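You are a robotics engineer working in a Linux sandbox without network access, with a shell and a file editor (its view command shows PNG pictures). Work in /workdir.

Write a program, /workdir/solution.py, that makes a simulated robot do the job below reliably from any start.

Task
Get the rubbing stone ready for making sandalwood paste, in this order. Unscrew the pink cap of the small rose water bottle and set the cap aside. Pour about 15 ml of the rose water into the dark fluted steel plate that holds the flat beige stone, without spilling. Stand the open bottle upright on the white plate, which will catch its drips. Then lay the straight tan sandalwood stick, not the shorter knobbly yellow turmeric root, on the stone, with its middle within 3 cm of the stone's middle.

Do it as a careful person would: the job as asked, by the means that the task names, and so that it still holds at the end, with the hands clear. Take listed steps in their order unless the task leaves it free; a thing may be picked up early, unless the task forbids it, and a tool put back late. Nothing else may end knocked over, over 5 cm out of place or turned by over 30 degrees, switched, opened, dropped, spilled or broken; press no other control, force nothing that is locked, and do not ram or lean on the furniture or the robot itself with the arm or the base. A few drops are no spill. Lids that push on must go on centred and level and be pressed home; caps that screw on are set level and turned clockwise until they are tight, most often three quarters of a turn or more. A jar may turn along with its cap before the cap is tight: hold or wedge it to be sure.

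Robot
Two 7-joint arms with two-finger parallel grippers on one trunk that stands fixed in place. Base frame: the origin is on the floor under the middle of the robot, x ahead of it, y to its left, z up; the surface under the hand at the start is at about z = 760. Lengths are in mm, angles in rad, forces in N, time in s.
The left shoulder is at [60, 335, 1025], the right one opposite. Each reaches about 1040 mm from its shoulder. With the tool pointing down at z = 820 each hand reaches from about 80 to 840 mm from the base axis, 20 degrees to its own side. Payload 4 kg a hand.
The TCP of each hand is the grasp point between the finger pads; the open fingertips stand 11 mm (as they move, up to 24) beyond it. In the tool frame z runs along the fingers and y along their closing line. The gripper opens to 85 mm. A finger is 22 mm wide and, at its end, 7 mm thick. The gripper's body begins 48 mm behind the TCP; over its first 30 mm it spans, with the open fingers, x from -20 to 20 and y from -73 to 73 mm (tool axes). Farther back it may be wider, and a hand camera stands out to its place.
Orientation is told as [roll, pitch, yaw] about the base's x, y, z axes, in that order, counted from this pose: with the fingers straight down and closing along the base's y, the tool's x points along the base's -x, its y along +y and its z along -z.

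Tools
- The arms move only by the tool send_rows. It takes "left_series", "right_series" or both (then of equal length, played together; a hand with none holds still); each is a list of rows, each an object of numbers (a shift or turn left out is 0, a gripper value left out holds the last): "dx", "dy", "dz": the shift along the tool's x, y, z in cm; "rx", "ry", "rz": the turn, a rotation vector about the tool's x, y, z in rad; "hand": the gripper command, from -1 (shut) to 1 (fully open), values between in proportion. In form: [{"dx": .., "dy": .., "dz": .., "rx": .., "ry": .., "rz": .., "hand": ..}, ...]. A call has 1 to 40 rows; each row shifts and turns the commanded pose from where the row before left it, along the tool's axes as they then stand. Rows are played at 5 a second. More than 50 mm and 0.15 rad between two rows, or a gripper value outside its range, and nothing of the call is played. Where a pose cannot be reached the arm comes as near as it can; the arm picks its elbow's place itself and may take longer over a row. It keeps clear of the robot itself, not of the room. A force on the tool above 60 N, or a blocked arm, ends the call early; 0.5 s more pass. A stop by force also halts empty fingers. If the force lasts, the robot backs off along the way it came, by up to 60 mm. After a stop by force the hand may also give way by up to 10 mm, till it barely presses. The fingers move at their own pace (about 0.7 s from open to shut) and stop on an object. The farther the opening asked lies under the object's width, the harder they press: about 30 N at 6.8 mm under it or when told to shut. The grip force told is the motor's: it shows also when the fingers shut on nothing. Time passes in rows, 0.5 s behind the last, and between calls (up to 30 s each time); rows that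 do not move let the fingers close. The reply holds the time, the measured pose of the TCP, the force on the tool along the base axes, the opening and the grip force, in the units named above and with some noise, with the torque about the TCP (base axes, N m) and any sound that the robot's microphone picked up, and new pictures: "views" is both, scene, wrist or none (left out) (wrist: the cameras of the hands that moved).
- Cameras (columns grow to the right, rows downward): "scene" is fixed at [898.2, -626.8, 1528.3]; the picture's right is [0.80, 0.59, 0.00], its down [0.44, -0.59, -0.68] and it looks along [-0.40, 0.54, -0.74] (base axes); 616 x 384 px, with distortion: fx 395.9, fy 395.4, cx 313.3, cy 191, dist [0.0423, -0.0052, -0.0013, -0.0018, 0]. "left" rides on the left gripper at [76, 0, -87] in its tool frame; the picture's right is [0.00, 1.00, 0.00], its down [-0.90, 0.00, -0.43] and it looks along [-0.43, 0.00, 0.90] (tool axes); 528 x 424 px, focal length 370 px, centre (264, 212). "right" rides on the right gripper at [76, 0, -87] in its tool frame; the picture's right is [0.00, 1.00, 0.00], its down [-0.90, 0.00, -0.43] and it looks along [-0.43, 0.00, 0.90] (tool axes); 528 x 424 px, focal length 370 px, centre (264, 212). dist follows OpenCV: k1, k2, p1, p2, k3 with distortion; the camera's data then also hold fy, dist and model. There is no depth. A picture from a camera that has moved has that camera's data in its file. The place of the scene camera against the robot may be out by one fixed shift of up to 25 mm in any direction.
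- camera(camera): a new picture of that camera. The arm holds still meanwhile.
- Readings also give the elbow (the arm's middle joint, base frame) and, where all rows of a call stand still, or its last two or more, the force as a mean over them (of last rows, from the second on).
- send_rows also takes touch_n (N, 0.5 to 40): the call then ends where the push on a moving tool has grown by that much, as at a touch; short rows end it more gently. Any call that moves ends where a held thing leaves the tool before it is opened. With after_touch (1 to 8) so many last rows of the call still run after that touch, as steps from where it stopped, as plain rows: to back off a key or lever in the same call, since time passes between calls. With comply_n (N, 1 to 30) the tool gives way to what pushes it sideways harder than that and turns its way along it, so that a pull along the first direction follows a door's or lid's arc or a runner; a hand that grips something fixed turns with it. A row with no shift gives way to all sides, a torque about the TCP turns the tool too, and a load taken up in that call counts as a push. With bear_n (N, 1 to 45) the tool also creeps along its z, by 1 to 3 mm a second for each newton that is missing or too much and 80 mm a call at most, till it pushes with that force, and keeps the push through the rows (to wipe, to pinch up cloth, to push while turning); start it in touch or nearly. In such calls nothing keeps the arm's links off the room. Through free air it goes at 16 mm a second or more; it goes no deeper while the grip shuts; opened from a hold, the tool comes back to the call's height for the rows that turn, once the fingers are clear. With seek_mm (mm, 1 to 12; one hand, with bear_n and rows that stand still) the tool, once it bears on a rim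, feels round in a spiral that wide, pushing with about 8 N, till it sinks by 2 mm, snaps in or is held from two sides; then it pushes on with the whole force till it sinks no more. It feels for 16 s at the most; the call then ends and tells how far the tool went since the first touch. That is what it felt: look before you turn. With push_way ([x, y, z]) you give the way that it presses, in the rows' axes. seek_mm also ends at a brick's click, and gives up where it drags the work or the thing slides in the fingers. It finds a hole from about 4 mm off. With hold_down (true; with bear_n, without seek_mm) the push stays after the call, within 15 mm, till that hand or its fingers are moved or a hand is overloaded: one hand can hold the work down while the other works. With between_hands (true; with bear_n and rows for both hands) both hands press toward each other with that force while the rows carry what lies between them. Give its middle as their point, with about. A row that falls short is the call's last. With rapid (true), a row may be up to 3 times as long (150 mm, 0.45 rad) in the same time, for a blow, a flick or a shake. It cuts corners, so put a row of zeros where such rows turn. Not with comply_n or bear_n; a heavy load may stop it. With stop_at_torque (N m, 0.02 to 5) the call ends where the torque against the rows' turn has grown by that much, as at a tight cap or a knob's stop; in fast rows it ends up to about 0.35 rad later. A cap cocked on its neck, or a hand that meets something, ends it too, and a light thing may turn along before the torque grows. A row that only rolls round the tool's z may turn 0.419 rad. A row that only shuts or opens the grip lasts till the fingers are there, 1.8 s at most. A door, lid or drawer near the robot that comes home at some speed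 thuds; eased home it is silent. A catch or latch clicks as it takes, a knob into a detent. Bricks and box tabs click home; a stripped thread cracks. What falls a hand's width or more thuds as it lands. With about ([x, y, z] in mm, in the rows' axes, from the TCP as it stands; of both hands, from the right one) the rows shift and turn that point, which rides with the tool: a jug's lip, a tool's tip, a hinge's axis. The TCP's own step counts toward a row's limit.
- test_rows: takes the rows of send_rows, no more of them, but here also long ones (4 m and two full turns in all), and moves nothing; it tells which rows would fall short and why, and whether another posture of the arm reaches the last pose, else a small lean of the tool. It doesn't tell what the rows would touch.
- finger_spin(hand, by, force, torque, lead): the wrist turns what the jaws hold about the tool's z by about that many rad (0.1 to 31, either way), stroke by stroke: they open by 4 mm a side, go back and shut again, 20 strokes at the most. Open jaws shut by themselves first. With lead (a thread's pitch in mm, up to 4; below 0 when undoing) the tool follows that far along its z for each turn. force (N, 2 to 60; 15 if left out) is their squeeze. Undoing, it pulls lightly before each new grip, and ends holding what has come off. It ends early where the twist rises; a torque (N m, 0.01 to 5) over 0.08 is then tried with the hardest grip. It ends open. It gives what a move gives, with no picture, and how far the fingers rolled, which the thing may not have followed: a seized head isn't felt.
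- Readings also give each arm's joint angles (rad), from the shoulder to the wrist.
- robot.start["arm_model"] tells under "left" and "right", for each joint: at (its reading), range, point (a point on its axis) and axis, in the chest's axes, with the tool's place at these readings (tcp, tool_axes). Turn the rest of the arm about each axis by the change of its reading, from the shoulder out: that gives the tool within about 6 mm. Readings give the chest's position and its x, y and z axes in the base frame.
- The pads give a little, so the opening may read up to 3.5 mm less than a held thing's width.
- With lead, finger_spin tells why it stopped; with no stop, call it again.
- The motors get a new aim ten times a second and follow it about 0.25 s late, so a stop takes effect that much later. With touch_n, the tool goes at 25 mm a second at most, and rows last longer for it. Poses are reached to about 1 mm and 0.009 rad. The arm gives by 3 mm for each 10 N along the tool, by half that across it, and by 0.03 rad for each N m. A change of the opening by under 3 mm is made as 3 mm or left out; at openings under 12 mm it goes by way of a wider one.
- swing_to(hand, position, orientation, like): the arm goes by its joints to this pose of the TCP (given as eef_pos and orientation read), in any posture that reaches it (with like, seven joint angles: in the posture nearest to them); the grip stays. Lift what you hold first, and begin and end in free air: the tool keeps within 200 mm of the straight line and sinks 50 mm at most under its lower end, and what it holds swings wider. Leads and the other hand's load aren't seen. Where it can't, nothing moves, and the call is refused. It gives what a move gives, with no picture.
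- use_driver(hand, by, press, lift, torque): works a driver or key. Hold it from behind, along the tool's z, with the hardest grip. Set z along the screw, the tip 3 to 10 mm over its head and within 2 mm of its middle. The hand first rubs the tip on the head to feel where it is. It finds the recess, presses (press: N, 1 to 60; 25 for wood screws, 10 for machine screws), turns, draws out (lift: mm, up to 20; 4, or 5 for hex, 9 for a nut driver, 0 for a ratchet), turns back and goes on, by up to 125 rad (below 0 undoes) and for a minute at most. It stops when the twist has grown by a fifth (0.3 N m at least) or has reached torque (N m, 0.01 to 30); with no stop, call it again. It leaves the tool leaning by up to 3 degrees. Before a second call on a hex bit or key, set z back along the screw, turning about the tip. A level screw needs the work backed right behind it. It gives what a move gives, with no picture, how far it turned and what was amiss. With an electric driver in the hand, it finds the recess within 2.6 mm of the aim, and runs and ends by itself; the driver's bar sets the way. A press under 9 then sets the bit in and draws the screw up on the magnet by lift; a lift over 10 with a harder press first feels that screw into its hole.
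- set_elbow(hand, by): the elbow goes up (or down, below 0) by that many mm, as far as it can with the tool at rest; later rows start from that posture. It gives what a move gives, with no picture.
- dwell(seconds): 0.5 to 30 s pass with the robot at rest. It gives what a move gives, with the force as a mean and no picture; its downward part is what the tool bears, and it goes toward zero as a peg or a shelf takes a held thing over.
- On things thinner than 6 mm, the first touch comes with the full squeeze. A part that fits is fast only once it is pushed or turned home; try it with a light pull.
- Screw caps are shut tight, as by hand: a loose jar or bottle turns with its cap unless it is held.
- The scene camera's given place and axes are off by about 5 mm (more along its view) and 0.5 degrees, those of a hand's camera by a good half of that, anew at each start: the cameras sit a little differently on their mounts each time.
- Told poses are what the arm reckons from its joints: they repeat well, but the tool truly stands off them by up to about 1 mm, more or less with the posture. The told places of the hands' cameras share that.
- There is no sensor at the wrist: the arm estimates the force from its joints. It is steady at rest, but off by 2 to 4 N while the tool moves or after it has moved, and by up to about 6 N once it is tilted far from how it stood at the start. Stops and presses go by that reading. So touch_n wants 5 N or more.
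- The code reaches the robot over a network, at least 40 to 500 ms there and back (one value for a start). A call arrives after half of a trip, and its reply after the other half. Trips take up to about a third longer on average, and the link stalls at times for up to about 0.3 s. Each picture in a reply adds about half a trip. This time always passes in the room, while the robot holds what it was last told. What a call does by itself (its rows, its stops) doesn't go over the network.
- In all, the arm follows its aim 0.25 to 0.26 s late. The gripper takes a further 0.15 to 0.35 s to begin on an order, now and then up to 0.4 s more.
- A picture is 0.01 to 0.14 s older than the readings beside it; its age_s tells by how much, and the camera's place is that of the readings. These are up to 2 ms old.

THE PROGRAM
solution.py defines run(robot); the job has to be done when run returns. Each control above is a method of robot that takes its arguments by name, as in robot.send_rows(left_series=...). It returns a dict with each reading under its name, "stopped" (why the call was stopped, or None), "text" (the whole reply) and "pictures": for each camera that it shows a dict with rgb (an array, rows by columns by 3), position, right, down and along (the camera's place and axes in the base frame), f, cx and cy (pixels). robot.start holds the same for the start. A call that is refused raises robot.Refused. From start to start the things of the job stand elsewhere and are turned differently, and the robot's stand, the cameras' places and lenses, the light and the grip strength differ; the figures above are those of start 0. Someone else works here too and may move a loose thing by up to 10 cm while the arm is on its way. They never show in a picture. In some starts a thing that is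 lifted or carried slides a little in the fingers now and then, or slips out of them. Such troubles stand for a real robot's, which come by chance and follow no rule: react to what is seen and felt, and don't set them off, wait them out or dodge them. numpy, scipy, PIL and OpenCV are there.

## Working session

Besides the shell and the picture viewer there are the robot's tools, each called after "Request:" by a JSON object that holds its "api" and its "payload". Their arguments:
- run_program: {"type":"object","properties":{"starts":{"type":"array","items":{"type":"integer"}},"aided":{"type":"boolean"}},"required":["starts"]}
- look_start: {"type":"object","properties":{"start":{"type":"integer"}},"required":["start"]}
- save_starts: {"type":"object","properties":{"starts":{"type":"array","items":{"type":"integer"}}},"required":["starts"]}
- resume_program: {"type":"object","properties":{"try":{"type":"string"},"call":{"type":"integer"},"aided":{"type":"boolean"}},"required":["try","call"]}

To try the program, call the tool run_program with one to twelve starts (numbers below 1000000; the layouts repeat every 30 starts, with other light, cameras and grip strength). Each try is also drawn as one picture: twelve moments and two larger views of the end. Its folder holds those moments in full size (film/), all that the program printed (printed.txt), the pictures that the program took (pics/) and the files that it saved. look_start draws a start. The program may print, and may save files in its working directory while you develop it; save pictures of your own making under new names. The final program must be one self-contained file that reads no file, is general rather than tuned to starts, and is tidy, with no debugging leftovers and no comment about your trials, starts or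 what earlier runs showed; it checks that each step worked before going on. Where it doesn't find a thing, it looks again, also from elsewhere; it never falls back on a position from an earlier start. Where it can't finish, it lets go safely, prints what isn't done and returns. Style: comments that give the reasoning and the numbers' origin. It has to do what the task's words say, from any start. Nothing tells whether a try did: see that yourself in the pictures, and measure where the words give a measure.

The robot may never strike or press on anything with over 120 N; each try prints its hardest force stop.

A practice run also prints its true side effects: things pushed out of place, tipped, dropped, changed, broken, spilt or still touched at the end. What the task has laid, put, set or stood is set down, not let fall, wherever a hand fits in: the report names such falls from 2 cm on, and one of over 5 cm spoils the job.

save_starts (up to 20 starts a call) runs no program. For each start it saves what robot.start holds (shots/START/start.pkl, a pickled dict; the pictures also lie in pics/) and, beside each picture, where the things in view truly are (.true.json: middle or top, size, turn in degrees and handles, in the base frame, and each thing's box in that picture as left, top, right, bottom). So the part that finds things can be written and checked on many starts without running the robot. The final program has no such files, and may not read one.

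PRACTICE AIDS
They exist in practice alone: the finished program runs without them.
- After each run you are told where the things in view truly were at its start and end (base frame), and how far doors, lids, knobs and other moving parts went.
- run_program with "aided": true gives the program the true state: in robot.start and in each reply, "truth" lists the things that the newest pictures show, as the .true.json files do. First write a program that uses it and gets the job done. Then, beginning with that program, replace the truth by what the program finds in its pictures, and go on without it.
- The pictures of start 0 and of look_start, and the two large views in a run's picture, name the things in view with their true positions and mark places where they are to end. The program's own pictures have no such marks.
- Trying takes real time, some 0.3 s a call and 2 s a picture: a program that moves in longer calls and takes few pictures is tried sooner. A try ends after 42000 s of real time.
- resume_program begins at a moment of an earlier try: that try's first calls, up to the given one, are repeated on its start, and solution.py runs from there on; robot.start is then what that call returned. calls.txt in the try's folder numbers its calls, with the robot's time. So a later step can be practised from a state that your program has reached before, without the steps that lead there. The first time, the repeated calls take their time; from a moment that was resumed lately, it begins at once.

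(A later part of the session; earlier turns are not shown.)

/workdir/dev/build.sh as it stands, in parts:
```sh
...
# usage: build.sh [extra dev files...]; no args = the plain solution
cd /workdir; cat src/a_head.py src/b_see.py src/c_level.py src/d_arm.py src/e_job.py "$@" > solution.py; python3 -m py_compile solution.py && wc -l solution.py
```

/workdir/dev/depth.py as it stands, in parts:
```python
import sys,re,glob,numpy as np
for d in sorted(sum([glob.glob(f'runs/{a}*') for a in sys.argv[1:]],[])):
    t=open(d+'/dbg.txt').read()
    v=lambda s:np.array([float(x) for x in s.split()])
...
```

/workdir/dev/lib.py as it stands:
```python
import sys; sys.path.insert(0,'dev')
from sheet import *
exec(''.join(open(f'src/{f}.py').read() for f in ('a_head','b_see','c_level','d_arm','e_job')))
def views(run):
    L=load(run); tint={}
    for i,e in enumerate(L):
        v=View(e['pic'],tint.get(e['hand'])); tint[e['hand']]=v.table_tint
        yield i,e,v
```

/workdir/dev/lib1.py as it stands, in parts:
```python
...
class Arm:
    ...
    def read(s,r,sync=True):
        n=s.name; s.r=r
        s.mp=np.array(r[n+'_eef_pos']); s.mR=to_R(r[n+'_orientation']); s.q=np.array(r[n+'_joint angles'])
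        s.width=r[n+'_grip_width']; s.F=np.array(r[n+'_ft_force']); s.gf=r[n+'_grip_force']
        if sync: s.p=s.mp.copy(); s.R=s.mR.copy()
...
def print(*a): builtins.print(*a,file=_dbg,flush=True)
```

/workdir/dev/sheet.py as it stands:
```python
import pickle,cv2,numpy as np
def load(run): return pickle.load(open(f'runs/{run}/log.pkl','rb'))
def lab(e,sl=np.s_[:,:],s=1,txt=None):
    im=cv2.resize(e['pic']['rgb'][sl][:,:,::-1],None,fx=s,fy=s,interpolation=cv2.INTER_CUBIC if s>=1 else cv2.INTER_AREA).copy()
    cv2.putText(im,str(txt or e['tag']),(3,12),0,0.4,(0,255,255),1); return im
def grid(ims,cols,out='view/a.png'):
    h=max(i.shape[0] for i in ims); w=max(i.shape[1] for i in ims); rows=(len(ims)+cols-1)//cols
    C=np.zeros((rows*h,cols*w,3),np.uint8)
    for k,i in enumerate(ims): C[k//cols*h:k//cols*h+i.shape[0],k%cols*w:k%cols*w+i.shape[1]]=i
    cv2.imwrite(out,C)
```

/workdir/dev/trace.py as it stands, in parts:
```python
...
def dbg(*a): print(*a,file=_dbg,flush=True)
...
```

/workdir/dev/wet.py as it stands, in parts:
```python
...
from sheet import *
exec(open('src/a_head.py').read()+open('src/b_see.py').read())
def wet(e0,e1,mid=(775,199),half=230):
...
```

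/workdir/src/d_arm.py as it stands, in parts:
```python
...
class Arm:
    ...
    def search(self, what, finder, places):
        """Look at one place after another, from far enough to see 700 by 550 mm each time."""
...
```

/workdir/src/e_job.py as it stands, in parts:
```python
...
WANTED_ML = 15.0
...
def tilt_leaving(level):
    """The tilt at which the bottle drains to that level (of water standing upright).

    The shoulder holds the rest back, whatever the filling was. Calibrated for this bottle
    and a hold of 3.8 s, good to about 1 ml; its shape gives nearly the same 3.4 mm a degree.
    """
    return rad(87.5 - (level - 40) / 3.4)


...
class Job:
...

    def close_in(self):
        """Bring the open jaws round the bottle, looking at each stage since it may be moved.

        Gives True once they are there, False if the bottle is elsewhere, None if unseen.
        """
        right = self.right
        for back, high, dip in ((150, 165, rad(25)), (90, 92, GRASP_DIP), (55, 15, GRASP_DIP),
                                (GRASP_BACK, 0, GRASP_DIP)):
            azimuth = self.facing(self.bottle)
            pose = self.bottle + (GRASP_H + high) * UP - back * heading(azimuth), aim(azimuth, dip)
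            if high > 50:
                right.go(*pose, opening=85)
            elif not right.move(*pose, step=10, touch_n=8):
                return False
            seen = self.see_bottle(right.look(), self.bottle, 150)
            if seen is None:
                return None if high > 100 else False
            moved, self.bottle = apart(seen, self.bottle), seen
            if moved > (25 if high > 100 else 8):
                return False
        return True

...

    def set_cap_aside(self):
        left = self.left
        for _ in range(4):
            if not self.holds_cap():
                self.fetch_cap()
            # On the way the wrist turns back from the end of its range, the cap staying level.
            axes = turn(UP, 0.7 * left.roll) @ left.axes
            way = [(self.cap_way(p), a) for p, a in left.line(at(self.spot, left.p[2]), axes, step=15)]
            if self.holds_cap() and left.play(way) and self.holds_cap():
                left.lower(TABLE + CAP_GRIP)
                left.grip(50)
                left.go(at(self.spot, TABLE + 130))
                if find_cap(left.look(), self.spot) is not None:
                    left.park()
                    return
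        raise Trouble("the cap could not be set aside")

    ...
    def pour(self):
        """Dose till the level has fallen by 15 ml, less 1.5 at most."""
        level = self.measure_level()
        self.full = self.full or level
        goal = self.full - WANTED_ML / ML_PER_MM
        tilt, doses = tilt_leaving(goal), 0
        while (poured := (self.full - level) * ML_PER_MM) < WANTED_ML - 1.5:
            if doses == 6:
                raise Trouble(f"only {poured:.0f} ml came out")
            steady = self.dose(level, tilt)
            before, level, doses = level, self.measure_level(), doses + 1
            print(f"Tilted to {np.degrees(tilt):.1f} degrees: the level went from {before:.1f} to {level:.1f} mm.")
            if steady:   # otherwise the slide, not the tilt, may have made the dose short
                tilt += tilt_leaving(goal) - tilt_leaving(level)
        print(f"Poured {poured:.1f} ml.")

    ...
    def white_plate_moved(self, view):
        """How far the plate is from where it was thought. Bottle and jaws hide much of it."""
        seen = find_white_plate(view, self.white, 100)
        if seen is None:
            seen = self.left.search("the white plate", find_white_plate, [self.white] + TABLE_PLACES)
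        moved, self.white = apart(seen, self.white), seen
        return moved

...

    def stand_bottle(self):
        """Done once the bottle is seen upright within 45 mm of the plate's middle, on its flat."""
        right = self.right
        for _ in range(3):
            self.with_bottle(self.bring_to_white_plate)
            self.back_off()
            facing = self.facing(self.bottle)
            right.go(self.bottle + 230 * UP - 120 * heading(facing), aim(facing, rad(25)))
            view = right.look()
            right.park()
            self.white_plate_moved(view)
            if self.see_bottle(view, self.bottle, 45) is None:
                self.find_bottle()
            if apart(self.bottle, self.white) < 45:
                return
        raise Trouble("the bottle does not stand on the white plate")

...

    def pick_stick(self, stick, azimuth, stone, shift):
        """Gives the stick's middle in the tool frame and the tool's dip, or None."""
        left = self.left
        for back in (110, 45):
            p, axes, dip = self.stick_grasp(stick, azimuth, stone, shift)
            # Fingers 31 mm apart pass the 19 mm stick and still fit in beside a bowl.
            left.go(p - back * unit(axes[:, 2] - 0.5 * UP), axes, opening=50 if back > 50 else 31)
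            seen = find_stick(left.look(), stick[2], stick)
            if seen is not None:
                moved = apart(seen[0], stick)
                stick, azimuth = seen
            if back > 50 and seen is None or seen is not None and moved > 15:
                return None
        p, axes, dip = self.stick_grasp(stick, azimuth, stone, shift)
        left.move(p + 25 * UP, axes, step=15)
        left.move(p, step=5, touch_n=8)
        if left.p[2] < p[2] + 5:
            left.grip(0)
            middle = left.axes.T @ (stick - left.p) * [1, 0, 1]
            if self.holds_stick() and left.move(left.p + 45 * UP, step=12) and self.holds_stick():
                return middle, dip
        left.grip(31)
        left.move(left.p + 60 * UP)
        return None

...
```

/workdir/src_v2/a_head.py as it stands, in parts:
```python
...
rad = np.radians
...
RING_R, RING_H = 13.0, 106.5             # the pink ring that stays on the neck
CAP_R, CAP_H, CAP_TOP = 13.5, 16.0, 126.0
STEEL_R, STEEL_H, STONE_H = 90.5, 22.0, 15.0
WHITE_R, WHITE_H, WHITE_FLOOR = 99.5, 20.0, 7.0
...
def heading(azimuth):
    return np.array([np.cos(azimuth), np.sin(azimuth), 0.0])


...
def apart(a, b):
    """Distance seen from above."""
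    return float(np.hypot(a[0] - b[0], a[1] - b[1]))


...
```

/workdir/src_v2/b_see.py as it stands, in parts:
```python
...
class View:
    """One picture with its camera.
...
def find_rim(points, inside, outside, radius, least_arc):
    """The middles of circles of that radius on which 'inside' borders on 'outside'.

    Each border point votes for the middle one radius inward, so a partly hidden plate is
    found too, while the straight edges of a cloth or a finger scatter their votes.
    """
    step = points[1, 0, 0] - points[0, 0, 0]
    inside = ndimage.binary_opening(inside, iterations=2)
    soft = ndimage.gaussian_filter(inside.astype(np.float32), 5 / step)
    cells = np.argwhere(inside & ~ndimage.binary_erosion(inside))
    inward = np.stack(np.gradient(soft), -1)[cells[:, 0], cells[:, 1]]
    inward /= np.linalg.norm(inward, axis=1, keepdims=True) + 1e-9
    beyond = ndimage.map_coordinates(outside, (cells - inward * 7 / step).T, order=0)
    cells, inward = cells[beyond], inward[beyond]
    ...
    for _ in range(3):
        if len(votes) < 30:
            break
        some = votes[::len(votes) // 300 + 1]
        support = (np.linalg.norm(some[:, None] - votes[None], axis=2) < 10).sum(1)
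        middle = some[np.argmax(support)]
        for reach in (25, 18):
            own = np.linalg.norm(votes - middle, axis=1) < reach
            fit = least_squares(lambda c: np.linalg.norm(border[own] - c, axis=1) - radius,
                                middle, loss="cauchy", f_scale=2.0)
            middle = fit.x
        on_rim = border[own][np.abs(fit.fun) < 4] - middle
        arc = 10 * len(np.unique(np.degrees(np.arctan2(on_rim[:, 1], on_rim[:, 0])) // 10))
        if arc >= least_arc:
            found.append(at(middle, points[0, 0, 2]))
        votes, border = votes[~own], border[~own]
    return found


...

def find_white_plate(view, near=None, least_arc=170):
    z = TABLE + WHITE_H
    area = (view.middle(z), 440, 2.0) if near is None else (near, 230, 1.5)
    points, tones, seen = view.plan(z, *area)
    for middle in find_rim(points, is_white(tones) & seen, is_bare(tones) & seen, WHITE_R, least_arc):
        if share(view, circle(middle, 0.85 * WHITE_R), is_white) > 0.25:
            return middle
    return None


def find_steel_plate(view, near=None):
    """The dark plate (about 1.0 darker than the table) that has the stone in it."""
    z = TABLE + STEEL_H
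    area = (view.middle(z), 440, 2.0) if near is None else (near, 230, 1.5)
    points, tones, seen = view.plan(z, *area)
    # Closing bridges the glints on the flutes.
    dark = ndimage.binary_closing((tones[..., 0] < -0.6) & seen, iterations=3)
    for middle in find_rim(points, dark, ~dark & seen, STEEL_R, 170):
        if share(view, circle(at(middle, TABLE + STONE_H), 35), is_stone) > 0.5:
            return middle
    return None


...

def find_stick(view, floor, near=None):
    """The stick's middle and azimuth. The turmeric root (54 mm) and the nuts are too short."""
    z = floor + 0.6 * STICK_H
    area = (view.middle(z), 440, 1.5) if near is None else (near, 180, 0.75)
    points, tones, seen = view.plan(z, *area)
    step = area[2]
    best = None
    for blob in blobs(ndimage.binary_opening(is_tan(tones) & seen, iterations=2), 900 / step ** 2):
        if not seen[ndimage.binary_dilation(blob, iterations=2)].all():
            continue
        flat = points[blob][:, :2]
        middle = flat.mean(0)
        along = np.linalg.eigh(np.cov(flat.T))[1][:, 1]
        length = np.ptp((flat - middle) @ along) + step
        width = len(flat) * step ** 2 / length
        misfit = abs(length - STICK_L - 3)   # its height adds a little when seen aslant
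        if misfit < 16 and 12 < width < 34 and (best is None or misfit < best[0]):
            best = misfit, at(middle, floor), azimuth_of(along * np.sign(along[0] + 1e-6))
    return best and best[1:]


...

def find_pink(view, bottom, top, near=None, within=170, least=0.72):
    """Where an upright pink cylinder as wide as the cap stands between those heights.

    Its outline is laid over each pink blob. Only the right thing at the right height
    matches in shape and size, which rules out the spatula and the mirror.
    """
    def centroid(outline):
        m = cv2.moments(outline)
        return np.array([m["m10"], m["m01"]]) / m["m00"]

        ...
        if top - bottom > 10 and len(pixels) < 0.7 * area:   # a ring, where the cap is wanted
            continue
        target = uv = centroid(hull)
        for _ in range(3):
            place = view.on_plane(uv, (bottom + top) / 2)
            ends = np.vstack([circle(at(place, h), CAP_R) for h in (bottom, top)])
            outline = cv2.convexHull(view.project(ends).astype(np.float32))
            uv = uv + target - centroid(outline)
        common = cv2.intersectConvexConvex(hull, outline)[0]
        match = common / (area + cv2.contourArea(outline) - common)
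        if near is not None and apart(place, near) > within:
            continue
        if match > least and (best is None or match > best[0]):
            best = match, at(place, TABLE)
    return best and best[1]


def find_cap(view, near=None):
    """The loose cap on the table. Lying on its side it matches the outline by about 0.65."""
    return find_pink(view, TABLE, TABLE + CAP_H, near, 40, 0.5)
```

```bash
cd /workdir; python - <<'E'
def sub(path, old, new):
    t=open(path).read(); assert t.count(old)==1,(old,t.count(old)); open(path,'w').write(t.replace(old,new))
sub('src/a_head.py','STEEL_R, STEEL_H, STONE_H = 90.5,','STEEL_R, STEEL_H, STONE_H = 88.0,')
sub('src/b_see.py','''    found too, while the straight edges of a cloth or a finger scatter their votes.
    """''','''    found too, while the straight edges of a cloth or a finger scatter their votes. The
    radius may be 4 % off, which a camera mounted 10 mm too near or too far brings about.
    """''')
sub('src/b_see.py','''            fit = least_squares(lambda c: np.linalg.norm(border[own] - c, axis=1) - radius,
                                middle, loss="cauchy", f_scale=2.0)
            middle = fit.x
''','''            fit = least_squares(lambda c: np.linalg.norm(border[own] - c[:2], axis=1) - c[2] * radius,
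                                np.r_[middle, 1.0], loss="cauchy", f_scale=2.0, x_scale=[1, 1, 0.01],
                                bounds=([-np.inf, -np.inf, 0.96], [np.inf, np.inf, 1.04]))
            middle = fit.x[:2]
''')
E
cat > dev/margins.py <<'E'
import sys,glob,os,re; sys.path.insert(0,'dev')
from sheet import *
src=''.join(open(f'src/{f}.py').read() for f in ('a_head','b_see','c_level','d_arm','e_job'))
M=[]
src=src.replace("        if arc >= least_arc:","        M.append(('arc',arc,round(fit.x[2],3),middle.round()))\n        if arc >= least_arc:")
src=src.replace("        if match > least and","        M.append(('match',round(match,2),place[:2].round()))\n        if match > least and")
src=src.replace("        if misfit < 16 and","        M.append(('len',round(length),round(width),middle.round()))\n        if misfit < 16 and")
exec(src)
def views(run):
    L=load(run); tint={}
    for i,e in enumerate(L):
        v=View(e['pic'],tint.get(e['hand'])); tint[e['hand']]=v.table_tint
        yield i,e,v
import collections
S=collections.defaultdict(list)
for d in sorted(sum([glob.glob(f'runs/{a}*') for a in sys.argv[1:]],[])):
    run=os.path.basename(d); t=open(d+'/dbg.txt').read()
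    chunks=re.split(r'       pic \d+ ',t)[1:]
    capped=True; k=collections.Counter()
    for i,e,v in views(run):
        tag=e['tag']; last=tag.split('/')[-1]
        if 'set_cap_aside' in tag: capped=False
        for name,res in re.findall(r'(find_\w+) -> (.*)',chunks[i]):
            nums=re.findall(r'-?\d+\.?\d*',res.replace('float64',''))
            near=None if res=='None' else np.array([float(x) for x in nums[:3]])
            M.clear(); key=f"{name} {e['hand'][0]} {last}"
            if last=='close_in': key+=f' h{int(round((v.eye[2]-760)/40))} {"cap" if capped else "ring"}'
            if last=='pick_stick': key+=f' h{int(round((v.eye[2]-760)/60))}'
            if near is None: S[key+' NONE'].append(f'{run[2:]}:{i}'); continue
            if name=='find_pink':
                if 'cap_aside' in last or 'fetch' in last: find_cap(v,near)
                else:
                    foot=760+(7 if 'stand_bottle' in tag and last!='close_in' else 0)
                    find_pink(v,foot+RING_H-1.5,foot+(CAP_TOP if capped else RING_H+1.5),near,20)
                S[key].append(max([m[1] for m in M],default=-1))
            elif name in('find_white_plate','find_steel_plate'):
                globals()[name](v,near)
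                m=[m for m in M if apart(m[3],near)<20]
                S[key].append(m[0][1] if m else -1); S[key+' scale'].append(m[0][2] if m else -1)
            elif name=='find_stick':
                find_stick(v,near[2],near); m=[m for m in M if apart(m[3],near)<20]
                S[key+' len'].append(m[0][1] if m else -1); S[key+' wid'].append(m[0][2] if m else -1)
for k,v in sorted(S.items()):
    if 'NONE' in k: print(k,len(v),v[:8])
    else: v=np.sort(v); print(k,len(v),v[:4],'..',np.median(v),'..',v[-3:])
E
python dev/margins.py 020 021 022 023
```

```text
find_pink l fetch_cap 6 [0.85 0.86 0.89 0.9 ] .. 0.895 .. [0.9  0.91 0.94]
find_pink l find_bottle 29 [0.8  0.8  0.8  0.85] .. 0.89 .. [0.96 0.96 0.97]
find_pink l locate_cap 58 [0.85 0.86 0.86 0.87] .. 0.93 .. [0.97 0.97 0.97]
find_pink l set_cap_aside 29 [0.82 0.83 0.84 0.84] .. 0.88 .. [0.92 0.92 0.94]
find_pink l set_cap_aside NONE 1 ['3_start38:11']
find_pink r close_in h4 cap 58 [0.73 0.74 0.74 0.77] .. 0.875 .. [0.98 0.98 0.99]
find_pink r close_in h4 ring 8 [0.73 0.76 0.76 0.81] .. 0.8500000000000001 .. [0.9  0.92 0.92]
find_pink r close_in h6 cap 29 [0.82 0.85 0.85 0.86] .. 0.9 .. [0.96 0.98 0.98]
find_pink r close_in h6 ring 4 [0.79 0.79 0.92 0.92] .. 0.855 .. [0.79 0.92 0.92]
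find_pink r close_in h8 cap 29 [0.81 0.83 0.84 0.84] .. 0.87 .. [0.92 0.95 0.96]
find_pink r close_in h8 ring 4 [0.78 0.81 0.88 0.88] .. 0.845 .. [0.81 0.88 0.88]
find_pink r stand_bottle 25 [0.71 0.74 0.75 0.76] .. 0.8 .. [0.85 0.85 0.87]
find_steel_plate l locate_stone 57 [330 330 330 330] .. 340.0 .. [360 360 360]
find_steel_plate l locate_stone NONE 8 ['2_start37:38', '2_start37:40', '3_start45:39', '3_start47:33', '3_start47:35', '3_start47:42', '3_start47:44', '3_start47:46']
find_steel_plate l locate_stone scale 57 [0.969 0.972 0.976 0.977] .. 0.996 .. [1.018 1.019 1.019]
find_steel_plate l place_stick 10 [200 210 210 220] .. 220.0 .. [230 240 260]
find_steel_plate l place_stick NONE 15 ['0_start18:38', '0_start19:38', '1_start13:38', '1_start32:40', '1_start33:38', '1_start34:38', '1_start35:38', '2_start30:39']
find_steel_plate l place_stick scale 10 [0.973 0.973 0.983 0.99 ] .. 0.9964999999999999 .. [1.005 1.023 1.024]
find_steel_plate l survey 29 [290 300 310 310] .. 330.0 .. [350 350 350]
find_steel_plate l survey scale 29 [0.984 0.986 0.986 0.988] .. 1.002 .. [1.013 1.014 1.017]
find_steel_plate l watch_steel_plate 64 [190 190 190 200] .. 250.0 .. [300 310 310]
find_steel_plate l watch_steel_plate NONE 4 ['2_start37:22', '2_start46:20', '2_start47:20', '3_start45:20']
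find_steel_plate l watch_steel_plate scale 64 [0.979 0.982 0.984 0.985] .. 1.006 .. [1.024 1.027 1.027]
find_stick l lay_stick len 25 [83 83 84 84] .. 86.0 .. [88 89 89]
find_stick l lay_stick wid 25 [17 17 17 17] .. 18.0 .. [19 19 20]
find_stick l locate_stone NONE 9 ['0_start1:34', '0_start18:34', '0_start19:34', '1_start33:34', '1_start36:54', '2_start42:37', '2_start44:35', '3_start48:33']
find_stick l locate_stone len 40 [78 80 80 80] .. 86.5 .. [89 90 90]
find_stick l locate_stone wid 40 [16 19 19 19] .. 19.0 .. [22 22 22]
find_stick l pick_stick h3 len 25 [82 83 83 83] .. 87.0 .. [89 89 90]
find_stick l pick_stick h3 wid 25 [17 17 17 17] .. 18.0 .. [18 18 18]
find_stick l pick_stick h4 len 25 [83 83 83 83] .. 86.0 .. [89 89 89]
find_stick l pick_stick h4 wid 25 [17 17 17 17] .. 18.0 .. [18 18 18]
find_white_plate l white_plate_moved 20 [170 170 170 190] .. 220.0 .. [270 270 280]
find_white_plate l white_plate_moved NONE 9 ['2_start39:43', '2_start39:44', '2_start39:45', '2_start39:49', '2_start39:50', '2_start39:51', '2_start39:55', '2_start39:56']
find_white_plate l white_plate_moved scale 20 [0.988 0.988 0.988 0.989] .. 1.014 .. [1.029 1.031 1.032]
find_white_plate r check_ring 67 [ 70  80 100 100] .. 230.0 .. [260 270 270]
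find_white_plate r check_ring NONE 20 ['2_start38:30', '2_start38:33', '2_start38:36', '2_start38:39', '2_start38:42', '2_start39:39', '2_start39:42', '2_start39:48']
find_white_plate r check_ring scale 67 [0.966 0.97  0.972 0.976] .. 0.996 .. [1.036 1.036 1.036]
find_white_plate r stand_bottle 8 [230 260 310 310] .. 320.0 .. [340 350 360]
find_white_plate r stand_bottle scale 8 [0.992 0.995 0.997 0.999] .. 0.999 .. [1.005 1.017 1.027]
find_white_plate r survey 29 [230 260 270 280] .. 360.0 .. [360 360 360]
find_white_plate r survey scale 29 [0.996 0.998 0.999 0.999] .. 1.006 .. [1.017 1.023 1.023]
```

```bash
cd /workdir; python - <<'E'
def sub(path, old, new):
    t=open(path).read(); assert t.count(old)==1,(old,t.count(old)); open(path,'w').write(t.replace(old,new))
B='src/b_see.py'
sub(B,'def find_white_plate(view, near=None, least_arc=170):\n','def find_white_plate(view, near=None):\n    """100 degrees of the rim will do, as the held bottle may hide the rest."""\n')
sub(B,'WHITE_R, least_arc):','WHITE_R, 100):')
sub(B,'STEEL_R, 170):','STEEL_R, 140):')
sub(B,'''        common = cv2.intersectConvexConvex(hull, outline)[0]
''','''        # The camera's mount can put the range out by 15 mm, which matters from close by.
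        slack = 15 / np.linalg.norm(place - view.eye)
        scale = np.clip(np.sqrt(area / cv2.contourArea(outline)), 1 - slack, 1 + slack)
        outline = (target + scale * (outline - target)).astype(np.float32)
        common = cv2.intersectConvexConvex(hull, outline)[0]
''')
sub('src/e_job.py','find_white_plate(view, self.white, 100)','find_white_plate(view, self.white)')
sub('src/e_job.py','''        """How far the plate is from where it was thought. Bottle and jaws hide much of it."""''','''        """How far the plate is from where it was thought. The left hand helps if it is hidden."""''')
E
cat > dev/falsepos.py <<'E'
exec(open('dev/lib.py').read())
import glob,os,re,collections,multiprocessing as mp
def one(d):
    run=os.path.basename(d); t=open(d+'/dbg.txt').read(); out=[]
    g=lambda n:np.array([float(x) for x in re.search(n+r' -> \[([^\]]*)\]',t)[1].split()])
    W,S,B=g('find_white_plate'),g('find_steel_plate'),g('find_pink')
    capped=True
    for i,e,v in views(run):
        tag=e['tag']; last=tag.split('/')[-1]
        if 'set_cap_aside' in tag: capped=False
        if 'measure_level' in tag or 'lift' in tag: continue
        w=find_white_plate(v,None if e['hand']=='left' or 'survey' in tag else W)
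        if w is not None and apart(w,W)>20: out.append(('FALSE white',run,i,tag,w.round(),W))
        if w is None and 'white_plate' in tag and 'put_down' not in tag and run>'023': out.append(('miss white',run,i,tag))
        if e['hand']=='left':
            s=find_steel_plate(v)
            if s is not None and apart(s,S)>20: out.append(('FALSE steel',run,i,tag,s.round(),S))
            if last in('watch_steel_plate','place_stick','locate_stone') and find_steel_plate(v,S) is None: out.append(('miss steel',run,i,tag))
        b=find_pink(v,760+RING_H-1.5,760+CAP_TOP)
        if b is not None and apart(b,B)>25 and (capped or e['hand']=='left'): out.append(('other pink',run,i,tag,b.round(),B))
    return out
if __name__=='__main__':
    ds=sorted(sum([glob.glob(f'runs/{a}*') for a in sys.argv[1:]],[]))
    with mp.Pool(2) as p:
        for o in p.imap(one,ds):
            for l in o: print(*l)
E
time python dev/falsepos.py 020 021 022 023
```

```text
miss steel 020_start18 38 lay_stick/place_stick
miss steel 020_start19 38 lay_stick/place_stick<string>:290: RuntimeWarning: invalid value encountered in divide
multiprocessing.pool.RemoteTraceback: 
"""
Traceback (most recent call last):
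  File "/workdir/dev/falsepos.py", line 19, in one
    b=find_pink(v,760+RING_H-1.5,760+CAP_TOP)
  File "<string>", line 311, in find_pink
ZeroDivisionError: float division by zero
"""

The above exception was the direct cause of the following exception:

Traceback (most recent call last):
  File "/workdir/dev/falsepos.py", line 25, in <module>
    for o in p.imap(one,ds):
             ~~~~~~^^^^^^^^
ZeroDivisionError: float division by zero

real	0m7.125s
user	0m13.730s
sys	0m0.287s
```

```bash
cd /workdir; python dev/margins.py 020 021 022 023 | grep find_pink
```

```text
find_pink l fetch_cap 6 [0.9  0.91 0.95 0.96] .. 0.955 .. [0.96 0.96 0.97]
find_pink l find_bottle 29 [0.85 0.85 0.86 0.92] .. 0.95 .. [0.98 0.98 0.99]
find_pink l locate_cap 58 [0.96 0.96 0.96 0.96] .. 0.97 .. [0.98 0.98 0.99]
find_pink l set_cap_aside 29 [0.94 0.95 0.95 0.96] .. 0.97 .. [0.97 0.97 0.97]
find_pink l set_cap_aside NONE 1 ['3_start38:11']
find_pink r close_in h4 cap 58 [0.93 0.94 0.95 0.96] .. 0.99 .. [0.99 0.99 0.99]
find_pink r close_in h4 ring 8 [0.76 0.89 0.9  0.92] .. 0.925 .. [0.95 0.96 0.96]
find_pink r close_in h6 cap 29 [0.95 0.97 0.97 0.97] .. 0.98 .. [0.99 0.99 0.99]
find_pink r close_in h6 ring 4 [0.9  0.92 0.96 0.96] .. 0.94 .. [0.92 0.96 0.96]
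find_pink r close_in h8 cap 29 [0.9  0.92 0.93 0.93] .. 0.96 .. [0.98 0.98 0.98]
find_pink r close_in h8 ring 4 [0.87 0.89 0.95 0.96] .. 0.9199999999999999 .. [0.89 0.95 0.96]
find_pink r stand_bottle 25 [0.79 0.83 0.83 0.84] .. 0.89 .. [0.94 0.95 0.95]
```

```bash
cd /workdir; python - <<'E'
def sub(path, old, new):
    t=open(path).read(); assert t.count(old)==1,(old,t.count(old)); open(path,'w').write(t.replace(old,new))
B='src/b_see.py'
sub(B,'''np.array([m["m10"], m["m01"]]) / m["m00"]''','''np.array([m["m10"], m["m01"]]) / max(m["m00"], 1e-6)''')
sub(B,'''        # The camera's mount can put the range out by 15 mm, which matters from close by.
''','''        if cv2.contourArea(outline) < 30 or near is not None and apart(place, near) > within:
            continue
        # The camera's mount can put the range out by 15 mm, which matters from close by.
''')
sub(B,'''        if near is not None and apart(place, near) > within:
            continue
        if match''','''        if match''')
E
sed -n '/^def find_pink/,$p' src/b_see.py; time python dev/falsepos.py 020 021 022 023
```

```text
def find_pink(view, bottom, top, near=None, within=170, least=0.72):
    """Where an upright pink cylinder as wide as the cap stands between those heights.

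    Its outline is laid over each pink blob. Only the right thing at the right height
    matches in shape and size, which rules out the spatula and the mirror.
    """
    def centroid(outline):
        m = cv2.moments(outline)
        return np.array([m["m10"], m["m01"]]) / max(m["m00"], 1e-6)

    best = None
    mask = is_pink(view.tones)
    # Blobs are taken singly and with close neighbours, since drops break up the ring.
    for blob in [b & mask for gap in (2, 7) for b in blobs(ndimage.binary_dilation(mask, iterations=gap), 90)]:
        pixels = np.argwhere(blob)[:, ::-1]
        hull = cv2.convexHull(pixels.astype(np.float32))
        area = cv2.contourArea(hull)
        if area < 60 or not view.shows(pixels, 3).all() or np.percentile(view.tones[blob, 2], 85) < 0.57:
            continue
        if top - bottom > 10 and len(pixels) < 0.7 * area:   # a ring, where the cap is wanted
            continue
        target = uv = centroid(hull)
        for _ in range(3):
            place = view.on_plane(uv, (bottom + top) / 2)
            ends = np.vstack([circle(at(place, h), CAP_R) for h in (bottom, top)])
            outline = cv2.convexHull(view.project(ends).astype(np.float32))
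            uv = uv + target - centroid(outline)
        if cv2.contourArea(outline) < 30 or near is not None and apart(place, near) > within:
            continue
        # The camera's mount can put the range out by 15 mm, which matters from close by.
        slack = 15 / np.linalg.norm(place - view.eye)
        scale = np.clip(np.sqrt(area / cv2.contourArea(outline)), 1 - slack, 1 + slack)
        outline = (target + scale * (outline - target)).astype(np.float32)
        common = cv2.intersectConvexConvex(hull, outline)[0]
        match = common / (area + cv2.contourArea(outline) - common)
        if match > least and (best is None or match > best[0]):
            best = match, at(place, TABLE)


def find_cap(view, near=None):
    """The loose cap on the table. Lying on its side it matches the outline by about 0.65."""
    return find_pink(view, TABLE, TABLE + CAP_H, near, 40, 0.5)


miss steel 020_start18 38 lay_stick/place_stick
miss steel 020_start19 38 lay_stick/place_stick
miss steel 021_start34 38 lay_stick/place_stick
miss steel 021_start35 38 lay_stick/place_stick
miss steel 022_start30 39 lay_stick/place_stick
FALSE steel 022_start39 40 with_bottle/bring_to_white_plate/white_plate_moved [802. 128. 782.] [828.9 145.8 782. ]
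FALSE steel 022_start39 49 with_bottle/bring_to_white_plate/white_plate_moved [803. 131. 782.] [828.9 145.8 782. ]
FALSE steel 022_start39 55 with_bottle/bring_to_white_plate/white_plate_moved [804. 131. 782.] [828.9 145.8 782. ]
miss steel 023_start48 37 lay_stick/place_stick
miss steel 023_start49 37 lay_stick/place_stick
real	0m51.275s
user	1m37.545s
sys	0m1.558s
```

```bash
cd /workdir; python - <<'E'
import sys; sys.path.insert(0,'dev')
from sheet import *
ims=[]
for r,i in(('020_start18',38),('021_start35',38),('023_start47',41),('023_start38',10),('023_start38',11),('023_start38',12)):
    e=load(r)[i]; ims.append(lab(e,s=.7,txt=f'{r} {i} '+e['tag'][-22:]))
grid(ims,3)
E
sed -n '/pic 10 /,/pic 22 /p' runs/023_start38/dbg.txt | cut -c1-130
```

```text
       pic 10 right unscrew_cap
          fit_ring -> [ 0.6 -7.5 78.1 39.9]
 130.9 l set_cap_aside ok [541.5 400.4 821.5] e [-0.5  0.4 -0.5] w 26.5 F [0.1, -0.6, 0.4] q [ 0.1  0.7  0.4  1.7 -0.3  0.8 -0.5] 
 132.5 l set_cap_aside NO [541.7 399.9 800.8] e [ 0.2 -0.5  0.8] w 0.0 F [0.6, -0.2, 0.5] q [ 0.1  0.7  0.4  1.7 -0.3  0.8 -0.5] [
 135.2 l set_cap_aside NO [541.5 399.6 784. ] e [-0.2 -0.3  5. ] w 0.0 F [-0.2, -0.2, 2.4] q [ 0.1  0.8  0.3  1.7 -0.3  0.7 -0.5] 
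 136.9 l set_cap_aside ok [541.7 399.7 784.3] e [0.2 0.1 0.3] w 50.4 F [0.4, 0.0, 1.0] q [ 0.1  0.8  0.3  1.7 -0.3  0.7 -0.5] 
 138.7 l set_cap_aside ok [542.  400.7 889.8] e [ 0.   0.7 -0.2] w 50.4 F [-0.7, 0.5, 0.5] q [ 0.1  0.6  0.4  1.6 -0.3  1.  -0.6] 
       pic 11 left set_cap_aside
          find_pink -> None
 141.0 l set_cap_aside/fetch_cap ok [ 542.1  400.2 1020. ] e [ 0.1 -0.5  0. ] w 50.4 F [-1.3, 0.6, 0.0] q [ 0.1  0.5  0.4  1.4 -0.
 144.9 l swing [ 599.9  520.  1059.8] q [-0.7  0.6 -0.7  1.1  0.4  1.4 -0.3] 
 146.7 r set_cap_aside/fetch_cap/back_off ok [495.  102.8 825.2] e [0.  0.2 0.2] w 85.1 F [-0.8, -1.0, -1.1] q [ 0.3  1.1 -0.2  2.
 148.5 r set_cap_aside/fetch_cap/back_off ok [479.   50.2 840.5] e [ 0.2 -0.1  0.3] w 85.1 F [-1.2, -2.2, -1.1] q [ 0.2  1.1 -0.1 
 150.5 r set_cap_aside/fetch_cap/back_off ok [478.8  50.2 989.9] e [-0.2  0.  -0.1] w 85.1 F [-2.3, -1.6, -0.9] q [ 0.1  0.6 -0.2 
 151.7 r set_cap_aside/fetch_cap ok [ 478.7   50.1 1019.3] e [-0.1 -0.1 -0.7] w 85.1 F [-1.5, -0.9, -1.2] q [ 0.1  0.6 -0.2  2.2  
 155.6 r swing [ 420.4 -400.3 1080.2] q [-0.7  0.4  0.4  1.9  2.1 -1.7 -0.7] 
 157.5 l set_cap_aside/fetch_cap ok [ 510.9  400.8 1139.4] e [0.1 0.1 0.6] w 85.1 F [-0.6, -0.6, -2.7] q [-1.2  0.1 -1.   1.6  0. 
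       pic 12 left set_cap_aside/fetch_cap
          find_pink -> [511.2 365.9 760. ]
 160.2 l swing [ 600.   520.3 1059.7] q [-0.7  0.6 -0.7  1.1  0.4  1.4 -0.3] 
 162.4 l set_cap_aside/fetch_cap ok [510.8 365.6 984.7] e [-0.4 -0.3 -0.3] w 50.4 F [0.1, -0.3, 0.6] q [-0.6  0.5 -0.8  1.5  0.4  
       pic 13 left set_cap_aside/fetch_cap
          find_pink -> [511.7 365.8 760. ]
 164.7 l set_cap_aside/fetch_cap ok [512.  366.7 875. ] e [0.3 0.9 0. ] w 50.4 F [-0.1, 0.7, -1.2] q [-0.6  0.7 -0.7  1.7  0.5  1.
       pic 14 left set_cap_aside/fetch_cap
          find_pink -> [511.1 366.  760. ]
 169.7 l set_cap_aside/fetch_cap ok [510.6 365.3 784.7] e [-0.5 -0.7 -0.3] w 50.4 F [-1.6, -0.1, 0.9] q [-0.5  0.8 -0.6  1.8  0.7 
 172.0 l set_cap_aside/fetch_cap ok [510.9 365.4 785.1] e [0.3 0.1 0.4] w 25.9 F [-1.4, -0.3, 1.1] q [-0.5  0.8 -0.6  1.8  0.7  0.
 173.4 l set_cap_aside/fetch_cap ok [511.1 365.6 821.6] e [ 0.2  0.2 -0.4] w 25.9 F [-0.3, -0.3, -0.7] q [-0.5  0.7 -0.7  1.8  0.6
 175.0 l set_cap_aside ok [542.  400.2 821.5] e [ 0.   0.2 -0.5] w 25.9 F [0.2, -0.7, 0.5] q [-0.6  0.8 -0.8  1.7  0.7  0.9 -0.1] 
 176.8 l set_cap_aside ok [541.8 399.9 801.1] e [-0.2 -0.3  1.1] w 25.9 F [-0.4, -0.5, 1.2] q [-0.6  0.9 -0.7  1.7  0.7  0.9 -0.2]
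 179.4 l set_cap_aside NO [541.  400.1 785.2] e [-0.8  0.2  6.2] w 25.9 F [-1.1, -0.1, 1.2] q [-0.6  0.9 -0.7  1.7  0.7  0.9 -0.2]
 180.8 l set_cap_aside ok [541.1 400.2 785.1] e [ 0.1  0.1 -0.1] w 50.0 F [-1.1, 0.0, 0.9] q [-0.6  0.9 -0.7  1.7  0.7  0.9 -0.2] 
 182.4 l set_cap_aside ok [542.5 399.7 891. ] e [ 0.5 -0.3  1. ] w 50.0 F [-0.6, -1.3, -1.2] q [-0.6  0.7 -0.8  1.6  0.6  1.1 -0.1
       pic 15 left set_cap_aside
          find_pink -> [541.7 400.2 760. ]
 184.7 l set_cap_aside ok [ 542.6  398.9 1019. ] e [ 0.1 -0.8 -1. ] w 50.0 F [-0.5, 0.6, -0.9] q [-0.7  0.6 -0.9  1.3  0.5  1.4  0
 186.7 l swing [ 600.2  520.6 1060.3] q [-0.7  0.6 -0.7  1.1  0.4  1.4 -0.3] 
 190.0 r with_bottle/grasp_bottle/close_in ok [450.  -36.1 989. ] e [-1.6  0.5  0. ] w 85.1 F [-1.1, -1.2, 0.0] q [ 0.   0.4 -0.1 
       pic 16 right with_bottle/grasp_bottle/close_in
          find_pink -> [497.2 106.2 760. ]
 192.1 r with_bottle/grasp_bottle/close_in ok [470.2  20.3 916.1] e [ 0.4 -0.2  0.1] w 85.1 F [-1.2, -1.5, -0.4] q [ 0.1  0.8 -0.1
       pic 17 right with_bottle/grasp_bottle/close_in
          find_pink -> [496.7 106.9 760. ]
 197.0 r with_bottle/grasp_bottle/close_in ok [479.3  54.4 839. ] e [-0.7 -0.1  0. ] w 85.1 F [-0.9, -2.2, 0.1] q [ 0.2  1.1 -0.1 
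       pic 18 right with_bottle/grasp_bottle/close_in
          find_pink -> [495.7 104.3 760. ]
 200.5 r with_bottle/grasp_bottle/close_in ok [495.  100.4 823.6] e [ 0.5 -0.1 -0.4] w 85.1 F [-2.1, -2.3, -1.0] q [ 0.3  1.1 -0.2
       pic 19 right with_bottle/grasp_bottle/close_in
          find_pink -> [496.5 105.4 760. ]
 203.1 r with_bottle/grasp_bottle ok [494.9 100.3 823.8] e [-0.1 -0.1  0.2] w 40.9 F [-1.0, -1.7, -0.4] q [ 0.3  1.1 -0.2  2.   0.
       pic 20 right with_bottle/lift/check_ring
          fit_ring -> [ 1.  -9.5 79.9 39.9]
 205.8 r lift/carry/play_holding NO [494.6 100.8 869.2] e [-0.3  0.5  2.4] w 31.1 F [-2.5, -1.3, 1.1] q [ 0.3  1.  -0.2  2.1  0.9 
 206.8 r with_bottle/release_bottle ok [494.6 100.8 869.2] e [0. 0. 0.] w 31.1 F [-2.6, -1.3, 1.6] q [ 0.3  1.  -0.2  2.1  0.9 -1.
 208.3 r with_bottle/release_bottle NO [494.4 101.3 869.2] e [-0.2  0.5 60.2] w 31.1 F [-2.1, -1.5, 0.4] q [ 0.3  1.  -0.2  2.1  0
 210.1 r with_bottle/release_bottle/back_off ok [495.4 100.4 868.8] e [ 1.  -0.9 -0.4] w 85.1 F [-1.1, -0.7, -1.5] q [ 0.3  1.  -0
 211.9 r with_bottle/release_bottle/back_off ok [478.1  48.5 884. ] e [-0.4  0.4  0.2] w 85.1 F [-1.1, -0.6, -1.5] q [ 0.2  1.  -0
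 213.7 r with_bottle/release_bottle/back_off ok [478.4  47.7 990.2] e [ 0.3 -0.8  0.2] w 85.1 F [-2.0, -1.2, -1.3] q [ 0.1  0.6 -0
 215.3 r with_bottle/grasp_bottle/close_in ok [447.4 -42.1 987.9] e [-1.  -0.2 -1.1] w 85.1 F [-0.3, -1.5, -1.1] q [-0.   0.4 -0.1
       pic 21 right with_bottle/grasp_bottle/close_in
          find_pink -> [496.2 109.1 760. ]
 217.3 r with_bottle/grasp_bottle/close_in ok [469.2  24.7 915.8] e [ 0.   1.4 -0.2] w 85.1 F [-1.4, -2.0, -0.6] q [ 0.1  0.9 -0.2
       pic 22 right with_bottle/grasp_bottle/close_in
```

View /workdir/view/a.png

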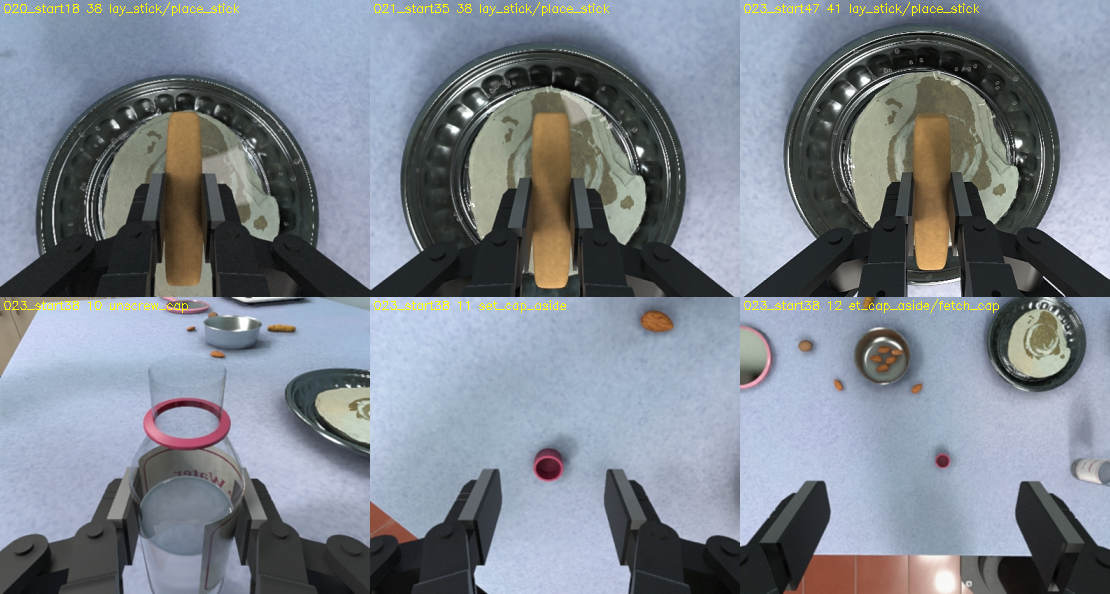

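```bash
cd /workdir; python - <<'E'
def sub(path, old, new):
    t=open(path).read(); assert t.count(old)==1,(old,t.count(old)); open(path,'w').write(t.replace(old,new))
sub('src/b_see.py','35), is_stone) > 0.5:','35), is_stone) > 0.25:')
E='src/e_job.py'
sub(E,'''    The shoulder holds the rest back, whatever the filling was. Calibrated for this bottle
    and a hold of 3.8 s, good to about 1 ml; its shape gives nearly the same 3.4 mm a degree.
    """
    return rad(87.5 - (level - 40) / 3.4)''','''    The shoulder holds the rest back, whatever the filling was. The curve is this bottle's
    calibration for a hold of about 4.5 s: some 3 mm, or 3.7 ml, a degree.
    """
    return rad(87.5 - (level - 40) / 2.95 - (level - 40) ** 2 / 230)''')
sub(E,'by 15 ml, less 1.5 at most."""','by 15 ml. Less than 2 ml cannot be topped up exactly."""')
sub(E,'< WANTED_ML - 1.5:','< WANTED_ML - 2:')
E
cat > dev/fake_move.py <<'E'

# ======== development: remembered places are put off, as if the things had been moved
_rng=np.random.default_rng()
def _off():
    a=_rng.uniform(0,6.28); v=_rng.uniform(60,100)*heading(a); print('   fake shift',v); return v
_survey=Job.survey
def _s(self):
    _survey(self); self.bottle=self.bottle+_off(); self.white=self.white+_off(); self.steel=self.steel+_off()
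Job.survey=_s
_pick=Job.pick_stick; _once=[1,1]
def _pk(self,stick,az,stone,shift):
    if _once[0]: _once[0]=0; stick=stick+_off()
    return _pick(self,stick,az,stone,shift)
Job.pick_stick=_pk
_place=Job.place_stick
def _pl(self,middle,dip,stone):
    if _once[1]: _once[1]=0; v=_off(); stone=stone+v; self.steel=self.steel+v
    return _place(self,middle,dip,stone)
Job.place_stick=_pl
E
python dev/falsepos.py 021 023; dev/build.sh dev/trace.py dev/fake_move.py
```

```text
1278 solution.py
```

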